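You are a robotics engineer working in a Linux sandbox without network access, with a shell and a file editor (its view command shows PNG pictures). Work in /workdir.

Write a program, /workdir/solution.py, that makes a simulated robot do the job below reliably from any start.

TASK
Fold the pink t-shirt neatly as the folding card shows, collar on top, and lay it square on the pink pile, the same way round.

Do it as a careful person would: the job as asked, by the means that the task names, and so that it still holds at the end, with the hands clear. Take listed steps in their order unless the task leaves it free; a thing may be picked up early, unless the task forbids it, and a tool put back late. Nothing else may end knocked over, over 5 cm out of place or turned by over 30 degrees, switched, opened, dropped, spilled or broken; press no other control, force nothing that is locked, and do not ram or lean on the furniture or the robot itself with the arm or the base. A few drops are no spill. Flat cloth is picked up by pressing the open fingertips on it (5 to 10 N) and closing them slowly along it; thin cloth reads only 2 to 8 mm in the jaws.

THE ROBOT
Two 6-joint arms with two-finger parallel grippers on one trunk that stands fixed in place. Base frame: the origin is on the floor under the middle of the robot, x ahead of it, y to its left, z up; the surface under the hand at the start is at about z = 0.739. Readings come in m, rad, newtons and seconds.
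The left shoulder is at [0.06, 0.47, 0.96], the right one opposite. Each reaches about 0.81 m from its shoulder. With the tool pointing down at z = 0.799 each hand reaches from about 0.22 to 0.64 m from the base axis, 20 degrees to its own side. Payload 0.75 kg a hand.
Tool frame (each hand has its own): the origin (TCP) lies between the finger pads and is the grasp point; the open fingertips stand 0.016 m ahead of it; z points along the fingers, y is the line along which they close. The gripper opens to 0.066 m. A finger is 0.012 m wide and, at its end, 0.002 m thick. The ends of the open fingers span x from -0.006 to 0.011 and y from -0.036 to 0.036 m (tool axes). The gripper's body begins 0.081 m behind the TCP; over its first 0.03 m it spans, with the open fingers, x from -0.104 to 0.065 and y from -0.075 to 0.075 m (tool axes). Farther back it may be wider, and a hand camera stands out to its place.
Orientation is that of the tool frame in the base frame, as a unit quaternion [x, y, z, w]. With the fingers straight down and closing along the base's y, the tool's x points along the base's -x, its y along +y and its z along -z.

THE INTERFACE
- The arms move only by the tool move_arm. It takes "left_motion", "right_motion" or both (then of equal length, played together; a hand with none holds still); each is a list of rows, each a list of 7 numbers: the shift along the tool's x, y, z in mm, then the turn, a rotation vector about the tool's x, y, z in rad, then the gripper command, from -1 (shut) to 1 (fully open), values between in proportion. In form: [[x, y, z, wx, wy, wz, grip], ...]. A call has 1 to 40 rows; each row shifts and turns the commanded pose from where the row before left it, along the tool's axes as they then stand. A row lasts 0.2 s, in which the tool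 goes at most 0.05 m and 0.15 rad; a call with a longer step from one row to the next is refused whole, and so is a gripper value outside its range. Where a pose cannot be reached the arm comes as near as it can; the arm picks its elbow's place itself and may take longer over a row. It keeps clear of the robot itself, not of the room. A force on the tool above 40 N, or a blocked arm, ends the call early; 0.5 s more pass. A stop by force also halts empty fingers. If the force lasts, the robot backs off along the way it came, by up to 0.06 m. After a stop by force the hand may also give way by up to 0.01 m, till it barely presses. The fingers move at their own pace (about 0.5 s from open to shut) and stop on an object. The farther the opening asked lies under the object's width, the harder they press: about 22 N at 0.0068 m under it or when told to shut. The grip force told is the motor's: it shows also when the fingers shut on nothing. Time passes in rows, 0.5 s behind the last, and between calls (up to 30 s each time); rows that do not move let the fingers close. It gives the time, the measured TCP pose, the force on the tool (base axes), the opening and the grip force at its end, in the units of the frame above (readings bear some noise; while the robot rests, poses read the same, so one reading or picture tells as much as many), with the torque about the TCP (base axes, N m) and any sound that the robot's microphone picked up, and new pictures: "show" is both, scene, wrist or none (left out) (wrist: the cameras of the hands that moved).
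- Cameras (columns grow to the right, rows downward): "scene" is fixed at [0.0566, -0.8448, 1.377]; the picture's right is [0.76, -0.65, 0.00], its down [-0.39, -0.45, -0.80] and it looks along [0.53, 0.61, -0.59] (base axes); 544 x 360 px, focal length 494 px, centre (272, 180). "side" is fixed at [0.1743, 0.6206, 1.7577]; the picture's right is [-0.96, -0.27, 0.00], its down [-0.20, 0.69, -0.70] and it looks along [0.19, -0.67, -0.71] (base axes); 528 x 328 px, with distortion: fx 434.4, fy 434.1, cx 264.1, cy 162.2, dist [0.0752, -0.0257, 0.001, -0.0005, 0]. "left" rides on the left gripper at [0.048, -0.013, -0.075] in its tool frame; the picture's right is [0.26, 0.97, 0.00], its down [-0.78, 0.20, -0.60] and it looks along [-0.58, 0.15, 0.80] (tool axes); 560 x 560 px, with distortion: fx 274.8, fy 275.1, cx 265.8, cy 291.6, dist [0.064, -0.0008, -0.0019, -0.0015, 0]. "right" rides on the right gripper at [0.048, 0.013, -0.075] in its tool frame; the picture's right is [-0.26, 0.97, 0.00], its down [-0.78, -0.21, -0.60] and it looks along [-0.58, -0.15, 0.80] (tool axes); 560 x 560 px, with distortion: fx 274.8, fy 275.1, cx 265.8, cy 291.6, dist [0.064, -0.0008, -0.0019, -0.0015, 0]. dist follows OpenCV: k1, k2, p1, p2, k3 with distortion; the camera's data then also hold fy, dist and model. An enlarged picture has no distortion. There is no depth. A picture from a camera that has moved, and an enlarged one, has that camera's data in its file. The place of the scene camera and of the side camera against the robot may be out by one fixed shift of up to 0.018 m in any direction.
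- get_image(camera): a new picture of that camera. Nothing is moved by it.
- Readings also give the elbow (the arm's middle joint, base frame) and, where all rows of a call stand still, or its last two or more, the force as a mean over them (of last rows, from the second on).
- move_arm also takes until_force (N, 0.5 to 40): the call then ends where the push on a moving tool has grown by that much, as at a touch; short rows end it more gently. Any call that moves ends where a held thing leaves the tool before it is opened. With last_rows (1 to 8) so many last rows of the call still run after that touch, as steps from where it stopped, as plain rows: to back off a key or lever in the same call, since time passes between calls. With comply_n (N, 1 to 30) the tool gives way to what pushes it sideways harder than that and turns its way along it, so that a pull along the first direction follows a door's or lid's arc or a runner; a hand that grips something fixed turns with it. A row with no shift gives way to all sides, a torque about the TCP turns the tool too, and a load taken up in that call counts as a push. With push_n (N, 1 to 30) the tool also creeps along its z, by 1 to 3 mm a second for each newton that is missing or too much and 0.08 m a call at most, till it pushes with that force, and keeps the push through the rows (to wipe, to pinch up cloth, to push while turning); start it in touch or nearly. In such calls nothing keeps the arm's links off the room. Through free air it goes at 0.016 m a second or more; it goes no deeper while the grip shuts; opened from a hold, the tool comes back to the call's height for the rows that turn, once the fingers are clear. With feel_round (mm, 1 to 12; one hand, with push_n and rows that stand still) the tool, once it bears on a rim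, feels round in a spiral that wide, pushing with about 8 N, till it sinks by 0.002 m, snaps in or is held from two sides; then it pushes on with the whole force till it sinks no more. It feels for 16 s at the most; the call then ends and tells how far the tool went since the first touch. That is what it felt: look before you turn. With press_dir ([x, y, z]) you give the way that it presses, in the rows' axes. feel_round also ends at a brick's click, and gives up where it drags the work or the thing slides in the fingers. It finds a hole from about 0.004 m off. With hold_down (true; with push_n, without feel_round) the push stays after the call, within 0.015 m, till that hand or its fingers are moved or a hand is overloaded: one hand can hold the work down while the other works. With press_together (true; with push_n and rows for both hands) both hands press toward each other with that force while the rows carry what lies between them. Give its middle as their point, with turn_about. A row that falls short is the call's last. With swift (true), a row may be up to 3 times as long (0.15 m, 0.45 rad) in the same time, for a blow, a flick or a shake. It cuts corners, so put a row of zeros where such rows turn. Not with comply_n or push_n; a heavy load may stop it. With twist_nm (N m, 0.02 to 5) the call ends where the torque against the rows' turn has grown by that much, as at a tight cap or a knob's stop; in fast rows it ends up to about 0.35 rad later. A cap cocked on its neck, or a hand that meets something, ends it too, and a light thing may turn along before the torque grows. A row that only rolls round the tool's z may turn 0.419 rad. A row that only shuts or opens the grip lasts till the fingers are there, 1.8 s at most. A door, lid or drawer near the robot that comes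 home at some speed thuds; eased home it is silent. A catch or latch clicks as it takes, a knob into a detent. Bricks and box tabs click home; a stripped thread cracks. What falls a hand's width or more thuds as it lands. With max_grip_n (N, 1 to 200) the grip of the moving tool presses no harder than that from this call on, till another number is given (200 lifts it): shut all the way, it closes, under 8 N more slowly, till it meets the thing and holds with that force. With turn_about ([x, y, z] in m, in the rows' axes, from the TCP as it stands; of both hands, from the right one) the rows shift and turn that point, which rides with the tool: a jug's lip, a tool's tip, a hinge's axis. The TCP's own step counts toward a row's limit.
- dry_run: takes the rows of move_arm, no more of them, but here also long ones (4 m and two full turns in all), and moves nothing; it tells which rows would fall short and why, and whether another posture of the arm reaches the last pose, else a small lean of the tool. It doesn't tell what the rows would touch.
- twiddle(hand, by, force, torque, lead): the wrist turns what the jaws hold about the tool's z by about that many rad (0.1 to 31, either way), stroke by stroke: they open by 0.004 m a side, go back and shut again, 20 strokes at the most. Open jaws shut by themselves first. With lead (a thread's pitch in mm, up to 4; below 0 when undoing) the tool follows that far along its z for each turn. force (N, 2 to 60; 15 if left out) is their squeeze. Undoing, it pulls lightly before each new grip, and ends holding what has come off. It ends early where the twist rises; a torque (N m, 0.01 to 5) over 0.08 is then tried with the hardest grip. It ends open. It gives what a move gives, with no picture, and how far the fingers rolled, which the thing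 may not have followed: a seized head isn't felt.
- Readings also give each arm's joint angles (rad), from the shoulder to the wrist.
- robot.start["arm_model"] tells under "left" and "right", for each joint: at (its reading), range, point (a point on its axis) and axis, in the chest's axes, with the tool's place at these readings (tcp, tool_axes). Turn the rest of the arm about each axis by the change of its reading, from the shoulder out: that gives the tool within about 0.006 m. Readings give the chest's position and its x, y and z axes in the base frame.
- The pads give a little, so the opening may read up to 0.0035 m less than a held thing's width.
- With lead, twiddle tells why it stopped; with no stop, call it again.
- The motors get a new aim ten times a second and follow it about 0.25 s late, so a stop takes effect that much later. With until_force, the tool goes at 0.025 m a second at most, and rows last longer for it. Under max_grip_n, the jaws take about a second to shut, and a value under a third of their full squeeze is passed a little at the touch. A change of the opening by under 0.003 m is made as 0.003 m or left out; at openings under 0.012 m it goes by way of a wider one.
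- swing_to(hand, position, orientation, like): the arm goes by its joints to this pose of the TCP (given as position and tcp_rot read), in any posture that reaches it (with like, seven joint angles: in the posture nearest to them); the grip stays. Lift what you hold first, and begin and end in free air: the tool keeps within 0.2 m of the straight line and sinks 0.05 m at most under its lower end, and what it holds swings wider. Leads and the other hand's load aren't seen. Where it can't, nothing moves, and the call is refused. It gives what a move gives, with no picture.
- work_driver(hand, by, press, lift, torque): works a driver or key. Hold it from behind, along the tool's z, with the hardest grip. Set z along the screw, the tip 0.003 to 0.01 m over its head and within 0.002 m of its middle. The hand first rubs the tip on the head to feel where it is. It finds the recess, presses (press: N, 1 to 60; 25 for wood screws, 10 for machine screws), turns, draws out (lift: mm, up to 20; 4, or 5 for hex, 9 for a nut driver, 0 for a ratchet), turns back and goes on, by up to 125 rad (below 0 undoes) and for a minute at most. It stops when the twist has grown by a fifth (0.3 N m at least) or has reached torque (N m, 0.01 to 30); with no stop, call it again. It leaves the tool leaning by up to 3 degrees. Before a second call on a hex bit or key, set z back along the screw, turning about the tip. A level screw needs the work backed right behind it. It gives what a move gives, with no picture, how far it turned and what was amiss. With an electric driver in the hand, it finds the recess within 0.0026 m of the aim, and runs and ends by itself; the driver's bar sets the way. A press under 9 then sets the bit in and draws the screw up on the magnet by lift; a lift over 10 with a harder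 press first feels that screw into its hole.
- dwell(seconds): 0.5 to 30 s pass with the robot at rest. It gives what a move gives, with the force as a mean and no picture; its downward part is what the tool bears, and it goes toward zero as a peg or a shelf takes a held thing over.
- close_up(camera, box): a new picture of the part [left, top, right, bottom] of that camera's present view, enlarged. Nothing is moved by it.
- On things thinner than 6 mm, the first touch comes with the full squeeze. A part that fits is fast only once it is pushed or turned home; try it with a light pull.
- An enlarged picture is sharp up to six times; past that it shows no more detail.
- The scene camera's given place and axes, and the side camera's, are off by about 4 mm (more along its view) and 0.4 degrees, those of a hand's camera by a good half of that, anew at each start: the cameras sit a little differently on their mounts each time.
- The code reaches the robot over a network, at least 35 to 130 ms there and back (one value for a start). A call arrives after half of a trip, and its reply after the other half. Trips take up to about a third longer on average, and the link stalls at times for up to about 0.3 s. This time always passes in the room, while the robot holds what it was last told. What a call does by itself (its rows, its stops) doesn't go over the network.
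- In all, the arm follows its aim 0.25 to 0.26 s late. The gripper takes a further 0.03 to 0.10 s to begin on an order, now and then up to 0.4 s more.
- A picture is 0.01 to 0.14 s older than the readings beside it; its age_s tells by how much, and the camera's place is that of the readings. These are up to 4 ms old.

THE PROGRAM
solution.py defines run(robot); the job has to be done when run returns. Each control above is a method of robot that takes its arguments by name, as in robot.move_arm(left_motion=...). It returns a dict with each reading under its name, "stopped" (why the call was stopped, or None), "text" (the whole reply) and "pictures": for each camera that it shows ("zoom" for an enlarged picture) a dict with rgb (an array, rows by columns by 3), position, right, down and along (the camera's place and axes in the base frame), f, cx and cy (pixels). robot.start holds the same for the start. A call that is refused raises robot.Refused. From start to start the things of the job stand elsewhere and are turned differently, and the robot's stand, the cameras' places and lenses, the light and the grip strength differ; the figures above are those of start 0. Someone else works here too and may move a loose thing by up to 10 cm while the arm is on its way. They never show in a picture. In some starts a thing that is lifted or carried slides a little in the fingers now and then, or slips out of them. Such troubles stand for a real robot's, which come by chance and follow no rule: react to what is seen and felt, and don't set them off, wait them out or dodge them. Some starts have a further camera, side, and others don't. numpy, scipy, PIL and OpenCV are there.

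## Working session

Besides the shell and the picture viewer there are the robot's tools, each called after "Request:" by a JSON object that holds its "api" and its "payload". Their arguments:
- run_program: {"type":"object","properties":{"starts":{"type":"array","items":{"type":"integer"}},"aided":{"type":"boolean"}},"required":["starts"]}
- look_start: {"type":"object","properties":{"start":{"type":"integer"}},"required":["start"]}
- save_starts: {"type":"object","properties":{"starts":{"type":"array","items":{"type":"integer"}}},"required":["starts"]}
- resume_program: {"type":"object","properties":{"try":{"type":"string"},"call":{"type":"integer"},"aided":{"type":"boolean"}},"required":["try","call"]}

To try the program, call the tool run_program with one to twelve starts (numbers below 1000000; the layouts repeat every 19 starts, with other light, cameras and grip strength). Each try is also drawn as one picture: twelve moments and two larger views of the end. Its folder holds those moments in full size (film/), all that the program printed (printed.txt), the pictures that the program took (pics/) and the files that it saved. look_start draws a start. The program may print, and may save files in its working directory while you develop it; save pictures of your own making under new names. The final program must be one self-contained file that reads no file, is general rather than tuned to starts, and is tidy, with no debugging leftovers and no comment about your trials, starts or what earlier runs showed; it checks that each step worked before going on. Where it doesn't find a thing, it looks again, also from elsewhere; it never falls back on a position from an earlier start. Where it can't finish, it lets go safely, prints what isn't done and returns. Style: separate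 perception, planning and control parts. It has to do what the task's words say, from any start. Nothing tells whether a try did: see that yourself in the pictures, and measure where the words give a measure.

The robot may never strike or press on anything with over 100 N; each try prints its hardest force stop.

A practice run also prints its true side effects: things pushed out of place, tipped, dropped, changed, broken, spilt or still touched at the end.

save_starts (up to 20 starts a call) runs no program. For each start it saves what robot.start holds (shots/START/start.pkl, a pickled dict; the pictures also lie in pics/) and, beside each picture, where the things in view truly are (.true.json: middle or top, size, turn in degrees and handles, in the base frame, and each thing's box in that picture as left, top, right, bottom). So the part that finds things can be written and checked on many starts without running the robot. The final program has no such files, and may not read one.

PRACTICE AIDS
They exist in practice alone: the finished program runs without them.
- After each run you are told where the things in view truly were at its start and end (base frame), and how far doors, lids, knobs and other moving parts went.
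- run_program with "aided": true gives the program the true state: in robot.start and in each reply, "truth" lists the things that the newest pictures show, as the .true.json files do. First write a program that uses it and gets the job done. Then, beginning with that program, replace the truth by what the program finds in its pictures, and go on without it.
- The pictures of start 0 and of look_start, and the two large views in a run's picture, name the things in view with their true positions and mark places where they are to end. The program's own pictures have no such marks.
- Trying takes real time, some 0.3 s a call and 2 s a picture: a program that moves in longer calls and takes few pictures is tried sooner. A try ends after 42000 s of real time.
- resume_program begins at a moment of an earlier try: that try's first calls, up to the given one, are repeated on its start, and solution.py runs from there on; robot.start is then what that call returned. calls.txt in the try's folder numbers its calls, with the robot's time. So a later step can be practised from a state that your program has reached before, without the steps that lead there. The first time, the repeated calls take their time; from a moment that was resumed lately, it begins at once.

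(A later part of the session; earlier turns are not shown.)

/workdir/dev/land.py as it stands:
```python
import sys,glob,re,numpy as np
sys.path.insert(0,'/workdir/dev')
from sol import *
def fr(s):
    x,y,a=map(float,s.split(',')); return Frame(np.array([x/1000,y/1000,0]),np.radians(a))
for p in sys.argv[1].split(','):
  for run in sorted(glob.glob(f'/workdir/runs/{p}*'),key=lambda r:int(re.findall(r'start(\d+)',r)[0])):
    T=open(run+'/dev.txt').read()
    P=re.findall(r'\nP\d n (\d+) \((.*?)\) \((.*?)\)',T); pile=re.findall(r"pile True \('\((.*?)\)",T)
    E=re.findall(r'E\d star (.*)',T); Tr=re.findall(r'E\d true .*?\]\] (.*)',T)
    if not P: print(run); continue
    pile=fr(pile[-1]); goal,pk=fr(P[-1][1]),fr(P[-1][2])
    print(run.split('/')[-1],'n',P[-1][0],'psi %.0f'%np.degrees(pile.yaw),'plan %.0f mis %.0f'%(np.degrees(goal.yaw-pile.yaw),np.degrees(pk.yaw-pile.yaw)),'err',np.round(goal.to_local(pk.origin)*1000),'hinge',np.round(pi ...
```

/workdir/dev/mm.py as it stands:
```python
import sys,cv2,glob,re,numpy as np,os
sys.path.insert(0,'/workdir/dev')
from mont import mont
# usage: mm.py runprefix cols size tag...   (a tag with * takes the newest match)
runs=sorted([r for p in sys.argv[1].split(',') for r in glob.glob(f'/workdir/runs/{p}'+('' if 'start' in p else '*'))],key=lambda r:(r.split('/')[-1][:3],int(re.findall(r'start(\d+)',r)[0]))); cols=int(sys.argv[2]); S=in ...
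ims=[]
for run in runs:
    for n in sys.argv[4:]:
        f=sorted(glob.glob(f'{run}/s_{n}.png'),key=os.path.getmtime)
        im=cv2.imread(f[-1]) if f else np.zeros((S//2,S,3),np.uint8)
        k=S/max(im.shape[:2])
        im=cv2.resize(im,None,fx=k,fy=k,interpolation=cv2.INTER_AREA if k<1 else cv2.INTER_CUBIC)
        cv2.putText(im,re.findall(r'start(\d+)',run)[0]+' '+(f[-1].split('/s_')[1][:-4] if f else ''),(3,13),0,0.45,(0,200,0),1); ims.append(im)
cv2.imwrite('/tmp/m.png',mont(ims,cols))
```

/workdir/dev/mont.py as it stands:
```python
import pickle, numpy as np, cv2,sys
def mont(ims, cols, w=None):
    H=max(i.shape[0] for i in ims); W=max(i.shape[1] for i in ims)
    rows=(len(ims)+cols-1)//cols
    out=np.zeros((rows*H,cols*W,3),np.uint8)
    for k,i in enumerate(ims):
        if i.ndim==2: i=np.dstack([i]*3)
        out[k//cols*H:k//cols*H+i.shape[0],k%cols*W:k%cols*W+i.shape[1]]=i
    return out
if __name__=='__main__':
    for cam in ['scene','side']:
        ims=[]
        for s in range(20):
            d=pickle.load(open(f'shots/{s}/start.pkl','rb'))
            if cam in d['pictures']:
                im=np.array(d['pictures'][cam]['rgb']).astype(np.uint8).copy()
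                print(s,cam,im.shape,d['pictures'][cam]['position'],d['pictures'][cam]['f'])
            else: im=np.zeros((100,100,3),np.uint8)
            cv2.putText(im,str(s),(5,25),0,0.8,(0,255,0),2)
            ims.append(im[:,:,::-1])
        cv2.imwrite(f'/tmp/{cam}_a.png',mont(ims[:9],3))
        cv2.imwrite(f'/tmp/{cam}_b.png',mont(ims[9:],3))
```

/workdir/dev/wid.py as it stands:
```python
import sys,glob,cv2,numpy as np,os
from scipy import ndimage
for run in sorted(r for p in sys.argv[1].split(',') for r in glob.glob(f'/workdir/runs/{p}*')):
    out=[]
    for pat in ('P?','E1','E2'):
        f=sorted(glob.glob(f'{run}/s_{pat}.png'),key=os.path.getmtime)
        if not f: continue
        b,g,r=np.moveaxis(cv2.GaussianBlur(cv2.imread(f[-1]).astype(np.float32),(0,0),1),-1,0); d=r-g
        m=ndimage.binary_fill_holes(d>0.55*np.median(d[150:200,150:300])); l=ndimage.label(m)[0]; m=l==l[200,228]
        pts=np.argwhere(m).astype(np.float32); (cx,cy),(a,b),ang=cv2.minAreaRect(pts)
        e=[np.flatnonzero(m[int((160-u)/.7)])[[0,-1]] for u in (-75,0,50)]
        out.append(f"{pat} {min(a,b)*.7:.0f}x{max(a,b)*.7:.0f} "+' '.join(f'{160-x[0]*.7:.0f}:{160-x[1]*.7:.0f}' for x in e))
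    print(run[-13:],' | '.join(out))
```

Request:
{"api": "run_program", "payload": {"starts": [5017,5036,5055,5040,5031,5039,5053,5023,5052,5028,5043,5046], "aided": true}}

```text
start 5017: the program ran to its end; ended at 221 s after 160 calls; force stops 0; side effects: none; picture: runs/038_start5017/film.png
truly, at the start (base frame, m): pink t-shirt middle [0.425, 0.074, 0.743], its own corners (two of the hem, then the upper outer ends) [[0.234, -0.094, 0.742], [0.208, 0.206, 0.743], [0.506, 0.312, 0.743], [0.546, -0.147, 0.743]], the middle of its top edge [0.605, 0.09, 0.742], 100% lying open; folded pink t-shirt middle [0.5, -0.379, 0.771], turned -109.0 degrees; folded pink t-shirt middle [0.502, -0.377, 0.75], turned -112.0 degrees
truly, at the end (base frame, m): pink t-shirt middle [0.486, -0.378, 0.793], its own corners (two of the hem, then the upper outer ends) [[0.596, -0.363, 0.789], [0.564, -0.444, 0.793], [0.532, -0.329, 0.793], [0.471, -0.415, 0.795]], the middle of its top edge [0.579, -0.4, 0.789], 27% lying open; folded pink t-shirt middle [0.499, -0.381, 0.771], turned -109.0 degrees; folded pink t-shirt middle [0.501, -0.379, 0.75], turned -111.0 degrees
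Done: the shirt is folded and lies square on the pile.

start 5036: the program ran to its end; ended at 218 s after 153 calls; force stops 0; side effects: none; picture: runs/038_start5036/film.png
truly, at the start (base frame, m): pink t-shirt middle [0.425, 0.074, 0.749], its own corners (two of the hem, then the upper outer ends) [[0.234, -0.094, 0.749], [0.208, 0.206, 0.749], [0.506, 0.312, 0.75], [0.546, -0.147, 0.75]], the middle of its top edge [0.604, 0.09, 0.749], 100% lying open
truly, at the end (base frame, m): pink t-shirt middle [0.489, -0.381, 0.799], its own corners (two of the hem, then the upper outer ends) [[0.6, -0.363, 0.795], [0.559, -0.453, 0.792], [0.529, -0.35, 0.797], [0.497, -0.422, 0.8]], the middle of its top edge [0.581, -0.409, 0.799], 29% lying open; folded pink t-shirt middle [0.499, -0.382, 0.778], turned -109.0 degrees; folded pink t-shirt middle [0.501, -0.379, 0.757], turned -111.0 degrees
Done: the shirt is folded and lies square on the pile.

start 5055: the program ran to its end; ended at 230 s after 160 calls; force stops 0; side effects: none; picture: runs/038_start5055/film.png
truly, at the start (base frame, m): pink t-shirt middle [0.425, 0.074, 0.75], its own corners (two of the hem, then the upper outer ends) [[0.234, -0.094, 0.75], [0.208, 0.206, 0.75], [0.506, 0.312, 0.751], [0.546, -0.147, 0.751]], the middle of its top edge [0.604, 0.09, 0.75], 100% lying open; folded pink t-shirt middle [0.5, -0.379, 0.778], turned -109.0 degrees; folded pink t-shirt middle [0.502, -0.377, 0.758], turned -111.0 degrees
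truly, at the end (base frame, m): pink t-shirt middle [0.482, -0.385, 0.802], its own corners (two of the hem, then the upper outer ends) [[0.596, -0.373, 0.8], [0.557, -0.456, 0.794], [0.517, -0.34, 0.803], [0.479, -0.441, 0.803]], the middle of its top edge [0.575, -0.406, 0.799], 27% lying open; folded pink t-shirt middle [0.498, -0.385, 0.778], turned -108.0 degrees; folded pink t-shirt middle [0.501, -0.383, 0.758], turned -111.0 degrees
Done: the shirt is folded and lies square on the pile.

start 5040: the program ran to its end; ended at 213 s after 157 calls; force stops 0; side effects: none; picture: runs/038_start5040/film.png
truly, at the start (base frame, m): pink t-shirt middle [0.464, -0.016, 0.732], its own corners (two of the hem, then the upper outer ends) [[0.249, -0.153, 0.732], [0.269, 0.148, 0.732], [0.58, 0.207, 0.733], [0.55, -0.252, 0.733]], the middle of its top edge [0.643, -0.028, 0.732], 100% lying open; folded pink t-shirt middle [0.456, -0.442, 0.76], turned -115.0 degrees; folded pink t-shirt middle [0.459, -0.44, 0.74], turned -118.0 degrees
truly, at the end (base frame, m): pink t-shirt middle [0.439, -0.442, 0.783], its own corners (two of the hem, then the upper outer ends) [[0.553, -0.45, 0.779], [0.503, -0.514, 0.782], [0.487, -0.404, 0.784], [0.437, -0.489, 0.789]], the middle of its top edge [0.526, -0.481, 0.779], 27% lying open; folded pink t-shirt middle [0.456, -0.442, 0.76], turned -115.0 degrees; folded pink t-shirt middle [0.459, -0.44, 0.74], turned -118.0 degrees
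Done: the shirt is folded and lies square on the pile.

start 5031: the program ran to its end; ended at 230 s after 163 calls; force stops 0; side effects: none; picture: runs/038_start5031/film.png
truly, at the start (base frame, m): pink t-shirt middle [0.415, -0.084, 0.748], its own corners (two of the hem, then the upper outer ends) [[0.203, -0.225, 0.748], [0.217, 0.076, 0.749], [0.527, 0.141, 0.749], [0.505, -0.319, 0.749]], the middle of its top edge [0.595, -0.092, 0.748], 100% lying open; folded pink t-shirt middle [0.409, -0.549, 0.777], turned -123.0 degrees; folded pink t-shirt middle [0.41, -0.544, 0.756], turned -125.0 degrees
truly, at the end (base frame, m): pink t-shirt middle [0.402, -0.547, 0.799], its own corners (two of the hem, then the upper outer ends) [[0.506, -0.555, 0.791], [0.464, -0.619, 0.793], [0.453, -0.518, 0.796], [0.396, -0.593, 0.8]], the middle of its top edge [0.488, -0.588, 0.79], 28% lying open; folded pink t-shirt middle [0.408, -0.55, 0.777], turned -124.0 degrees
Done: the shirt is folded and lies square on the pile.

start 5039: the program ran to its end; ended at 220 s after 160 calls; force stops 0; side effects: none; picture: runs/038_start5039/film.png
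truly, at the start (base frame, m): pink t-shirt middle [0.452, -0.059, 0.75], its own corners (two of the hem, then the upper outer ends) [[0.246, -0.208, 0.75], [0.248, 0.093, 0.751], [0.555, 0.17, 0.751], [0.551, -0.29, 0.751]], the middle of its top edge [0.632, -0.06, 0.75], 100% lying open; folded pink t-shirt middle [0.405, -0.519, 0.779], turned -111.0 degrees; folded pink t-shirt middle [0.409, -0.517, 0.758], turned -114.0 degrees
truly, at the end (base frame, m): pink t-shirt middle [0.399, -0.528, 0.801], its own corners (two of the hem, then the upper outer ends) [[0.499, -0.502, 0.797], [0.464, -0.59, 0.792], [0.436, -0.487, 0.799], [0.402, -0.581, 0.804]], the middle of its top edge [0.496, -0.55, 0.79], 28% lying open; folded pink t-shirt middle [0.405, -0.527, 0.779], turned -111.0 degrees; folded pink t-shirt middle [0.408, -0.524, 0.758], turned -114.0 degrees
Done: the shirt is folded and lies square on the pile.

start 5053: the program ran to its end; ended at 220 s after 161 calls; force stops 0; side effects: none; picture: runs/038_start5053/film.png
truly, at the start (base frame, m): pink t-shirt middle [0.42, -0.037, 0.74], its own corners (two of the hem, then the upper outer ends) [[0.243, -0.22, 0.739], [0.193, 0.077, 0.74], [0.481, 0.207, 0.741], [0.558, -0.247, 0.741]], the middle of its top edge [0.597, -0.006, 0.739], 100% lying open; folded pink t-shirt middle [0.416, -0.387, 0.768], turned -61.0 degrees; folded pink t-shirt middle [0.417, -0.378, 0.748], turned -63.0 degrees
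truly, at the end (base frame, m): pink t-shirt middle [0.403, -0.398, 0.79], its own corners (two of the hem, then the upper outer ends) [[0.485, -0.32, 0.79], [0.492, -0.383, 0.789], [0.402, -0.343, 0.788], [0.422, -0.434, 0.79]], the middle of its top edge [0.485, -0.347, 0.791], 27% lying open; folded pink t-shirt middle [0.416, -0.387, 0.768], turned -61.0 degrees; folded pink t-shirt middle [0.417, -0.378, 0.748], turned -63.0 degrees
Done: the shirt is folded and lies square on the pile.

start 5023: the program ran to its end; ended at 223 s after 161 calls; force stops 0; side effects: none; picture: runs/038_start5023/film.png
truly, at the start (base frame, m): pink t-shirt middle [0.446, -0.051, 0.735], its own corners (two of the hem, then the upper outer ends) [[0.269, -0.233, 0.735], [0.219, 0.064, 0.735], [0.508, 0.193, 0.736], [0.584, -0.261, 0.736]], the middle of its top edge [0.624, -0.02, 0.734], 100% lying open; folded pink t-shirt middle [0.403, -0.452, 0.763], turned -68.0 degrees; folded pink t-shirt middle [0.405, -0.441, 0.743], turned -71.0 degrees
truly, at the end (base frame, m): pink t-shirt middle [0.384, -0.461, 0.786], its own corners (two of the hem, then the upper outer ends) [[0.465, -0.387, 0.79], [0.477, -0.458, 0.784], [0.384, -0.398, 0.783], [0.416, -0.512, 0.787]], the middle of its top edge [0.474, -0.425, 0.785], 27% lying open; folded pink t-shirt middle [0.403, -0.452, 0.763], turned -68.0 degrees; folded pink t-shirt middle [0.405, -0.441, 0.743], turned -71.0 degrees
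Done: the shirt is folded and lies square on the pile.

start 5052: the program ran to its end; ended at 230 s after 170 calls; force stops 0; side effects: none; picture: runs/038_start5052/film.png
truly, at the start (base frame, m): pink t-shirt middle [0.508, -0.069, 0.736], its own corners (two of the hem, then the upper outer ends) [[0.299, -0.214, 0.735], [0.307, 0.087, 0.736], [0.615, 0.159, 0.736], [0.603, -0.302, 0.736]], the middle of its top edge [0.688, -0.073, 0.735], 100% lying open; folded pink t-shirt middle [0.413, -0.388, 0.764], turned -109.0 degrees; folded pink t-shirt middle [0.416, -0.386, 0.743], turned -112.0 degrees
truly, at the end (base frame, m): pink t-shirt middle [0.401, -0.394, 0.786], its own corners (two of the hem, then the upper outer ends) [[0.514, -0.369, 0.781], [0.484, -0.458, 0.784], [0.442, -0.347, 0.784], [0.384, -0.454, 0.788]], the middle of its top edge [0.494, -0.413, 0.778], 27% lying open; folded pink t-shirt middle [0.413, -0.388, 0.764], turned -110.0 degrees; folded pink t-shirt middle [0.416, -0.386, 0.743], turned -112.0 degrees
Done: the shirt is folded and lies square on the pile.

start 5028: the program ran to its end; ended at 211 s after 144 calls; force stops 0; side effects: none; picture: runs/038_start5028/film.png
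truly, at the start (base frame, m): pink t-shirt middle [0.465, 0.091, 0.739], its own corners (two of the hem, then the upper outer ends) [[0.286, -0.089, 0.738], [0.239, 0.208, 0.739], [0.529, 0.334, 0.739], [0.601, -0.121, 0.739]], the middle of its top edge [0.643, 0.119, 0.738], 100% lying open; folded pink t-shirt middle [0.405, -0.286, 0.767], turned -89.0 degrees; folded pink t-shirt middle [0.41, -0.281, 0.746], turned -92.0 degrees
truly, at the end (base frame, m): pink t-shirt middle [0.394, -0.297, 0.789], its own corners (two of the hem, then the upper outer ends) [[0.492, -0.26, 0.788], [0.49, -0.331, 0.787], [0.414, -0.249, 0.787], [0.408, -0.347, 0.795]], the middle of its top edge [0.489, -0.283, 0.792], 27% lying open; folded pink t-shirt middle [0.405, -0.286, 0.767], turned -89.0 degrees; folded pink t-shirt middle [0.41, -0.281, 0.746], turned -92.0 degrees
Done: the shirt is folded and lies square on the pile.

start 5043: the program ran to its end; ended at 203 s after 147 calls; force stops 0; side effects: none; picture: runs/038_start5043/film.png
truly, at the start (base frame, m): pink t-shirt middle [0.471, 0.095, 0.745], its own corners (two of the hem, then the upper outer ends) [[0.258, -0.044, 0.744], [0.275, 0.257, 0.745], [0.585, 0.319, 0.745], [0.559, -0.141, 0.745]], the middle of its top edge [0.651, 0.084, 0.744], 100% lying open; folded pink t-shirt middle [0.409, -0.335, 0.773], turned -98.0 degrees; folded pink t-shirt middle [0.414, -0.331, 0.752], turned -101.0 degrees
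truly, at the end (base frame, m): pink t-shirt middle [0.398, -0.338, 0.796], its own corners (two of the hem, then the upper outer ends) [[0.506, -0.313, 0.796], [0.482, -0.398, 0.791], [0.433, -0.295, 0.798], [0.407, -0.385, 0.797]], the middle of its top edge [0.492, -0.348, 0.795], 28% lying open; folded pink t-shirt middle [0.409, -0.335, 0.773], turned -98.0 degrees; folded pink t-shirt middle [0.414, -0.331, 0.752], turned -101.0 degrees
Done: the shirt is folded and lies square on the pile.

start 5046: the program ran to its end; ended at 201 s after 151 calls; force stops 0; side effects: none; picture: runs/038_start5046/film.png
truly, at the start (base frame, m): pink t-shirt middle [0.418, 0.121, 0.742], its own corners (two of the hem, then the upper outer ends) [[0.237, -0.058, 0.742], [0.194, 0.24, 0.742], [0.485, 0.363, 0.743], [0.551, -0.093, 0.743]], the middle of its top edge [0.597, 0.146, 0.741], 100% lying open; folded pink t-shirt middle [0.374, -0.339, 0.77], turned -59.0 degrees; folded pink t-shirt middle [0.374, -0.332, 0.75], turned -61.0 degrees
truly, at the end (base frame, m): pink t-shirt middle [0.365, -0.349, 0.792], its own corners (two of the hem, then the upper outer ends) [[0.44, -0.265, 0.793], [0.467, -0.344, 0.789], [0.367, -0.293, 0.795], [0.402, -0.387, 0.794]], the middle of its top edge [0.445, -0.296, 0.789], 28% lying open; folded pink t-shirt middle [0.374, -0.339, 0.77], turned -59.0 degrees; folded pink t-shirt middle [0.374, -0.332, 0.75], turned -61.0 degrees; folding card middle [0.649, -0.39, 0.872], turned -86.0 degrees
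Done: the shirt is folded and lies square on the pile.
```

```bash
cd /workdir && ls dev dev/src && python3 dev/land.py 038; python3 dev/wid.py 038; python3 dev/mm.py 038 6 300 'P?' E2 El
```

```text
dev:
build.sh
cal.pkl
cal.py
caltest.py
cards.pkl
cards.py
common8.py
ctrack.py
devlog.py
e1.py
e10.py
e11.py
e12.py
e13.py
e2.py
e3.py
e4.py
e5.py
e6.py
e7.py
e8.py
e9.py
fake.py
fake_hooks.py
final.py
geo.py
grid.py
hooks.py
hz.sh
jmax.py
kin.py
land.py
lay.py
lib0.py
m.py
mm.py
mont.py
pforce.py
pile0.py
pile1.py
pmove.py
ptrack.py
queue.txt
resume.py
sol.py
sol_v11.py
solution_035.py
src
src_v11
src_v20
src_v25
src_v27
src_v35
src_v8
state.py
state_0.pkl
state_11.pkl
state_6.pkl
state_8.pkl
sub.py
surv.py
wid.py

dev/src:
a_geometry.py
b_perception.py
c_planning.py
d_control.py
e_task.py
038_start5017 n 130 psi -19 plan 10 mis 9 err [-3.  2.] hinge [-24. 124.] | [-8.  1.] 4.3 [10. 18.] ([[86, 49], [82, -38], [14, 60], [-15, -41], [82, 8]], 35)
038_start5023 n 135 psi 21 plan -22 mis -22 err [-4. -6.] hinge [ 49. 122.] | [-16.   3.] 0.6 [6. 8.] ([[82, 37], [66, -33], [3, 57], [-10, -61], [76, -2]], 33)
038_start5028 n 120 psi 0 plan -0 mis -0 err [-0. -8.] hinge [  3. 103.] | [-6.  0.] 6.1 [18. 18.] ([[87, 24], [84, -46], [10, 37], [2, -61], [84, 2]], 44)
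038_start5031 n 133 psi -33 plan 20 mis 20 err [-1.  2.] hinge [-46. 129.] | [-2.  2.] 6.8 [11. 24.] ([[84, 51], [85, -26], [19, 52], [14, -42], [88, 13]], 30)
038_start5036 n 123 psi -19 plan 9 mis 8 err [-1. -6.] hinge [-18. 114.] | [-5. -0.] 1.7 [20. 18.] ([[89, 51], [80, -48], [18, 40], [11, -38], [86, 1]], 35)
038_start5039 n 129 psi -21 plan 20 mis 22 err [-3.  2.] hinge [-43. 130.] | [ 8. -4.] 10.5 [22. 36.] ([[79, 57], [78, -38], [15, 48], [17, -51], [93, 11]], 33)
038_start5040 n 132 psi -26 plan -0 mis 1 err [-1.  0.] hinge [  3. 112.] | [-11.   1.] 1.2 [16. 10.] ([[91, 34], [73, -45], [12, 48], [3, -51], [80, -6]], 35)
038_start5043 n 116 psi -9 plan -0 mis 1 err [-2.  1.] hinge [  4. 111.] | [-8. -0.] 2.0 [16. 14.] ([[93, 35], [81, -52], [18, 43], [5, -50], [84, -1]], 35)
038_start5046 n 118 psi 30 plan -13 mis -13 err [ 1. -4.] hinge [ 30. 118.] | [-10.   4.] 0.8 [18. 12.] ([[95, 29], [77, -52], [18, 43], [-1, -56], [83, 0]], 35)
038_start5052 n 139 psi -20 plan 18 mis 19 err [-5. -4.] hinge [-40. 122.] | [-4. -0.] 8.0 [14. 20.] ([[88, 52], [91, -41], [13, 48], [-5, -72], [85, 4]], 33)
038_start5053 n 133 psi 28 plan -25 mis -24 err [-6.  2.] hinge [ 59. 130.] | [-12.   6.] 0.0 [10. 10.] ([[93, 25], [68, -33], [9, 45], [-18, -44], [80, 2]], 32)
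038_start5055 n 130 psi -19 plan 10 mis 11 err [-1. -1.] hinge [-18. 122.] | [-11.  -4.] 7.2 [16. 16.] ([[89, 42], [78, -49], [4, 49], [-1, -59], [80, 4]], 37)
038_start5017 P? 174x199 86:-81 62:-84 89:-83 | E1 181x202 84:-81 89:-89 91:-91 | E2 178x199 79:-84 82:-91 84:-93
038_start5023 P? 170x204 84:-84 84:-85 84:-84 | E1 171x202 81:-81 84:-86 83:-86 | E2 172x202 81:-81 85:-86 83:-86
038_start5028 P? 178x197 94:-81 82:-84 87:-80 | E1 186x197 73:-99 80:-101 82:-100 | E2 187x198 75:-98 81:-100 84:-98
038_start5031 P? 172x203 84:-86 84:-84 84:-84 | E1 179x197 77:-93 86:-89 94:-86 | E2 180x198 77:-93 87:-89 93:-86
038_start5036 P? 186x200 100:-78 72:-84 100:-84 | E1 199x200 91:-91 90:-99 96:-96 | E2 198x201 88:-92 91:-101 92:-93
038_start5039 P? 179x206 90:-84 89:-89 87:-91 | E1 181x198 73:-100 86:-92 94:-85 | E2 182x199 67:-106 78:-100 85:-93
038_start5040 P? 175x199 91:-83 69:-81 82:-82 | E1 183x197 79:-88 80:-97 82:-95 | E2 183x197 79:-88 80:-97 82:-95
038_start5043 P? 174x202 90:-81 84:-82 90:-83 | E1 192x198 83:-86 90:-94 91:-98 | E2 190x198 82:-86 87:-95 89:-96
038_start5046 P? 174x200 89:-84 89:-85 86:-84 | E1 190x198 84:-86 85:-100 86:-99 | E2 189x197 84:-86 86:-100 86:-98
038_start5052 P? 174x202 88:-83 88:-84 83:-83 | E1 181x200 75:-95 82:-95 85:-93 | E2 182x199 75:-95 82:-95 85:-93
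038_start5053 P? 174x203 85:-86 84:-84 84:-83 | E1 178x197 86:-82 85:-91 82:-90 | E2 175x198 86:-81 83:-90 82:-90
038_start5055 P? 176x196 90:-81 65:-84 89:-82 | E1 183x197 79:-91 84:-93 90:-83 | E2 180x197 70:-97 77:-100 80:-89
```

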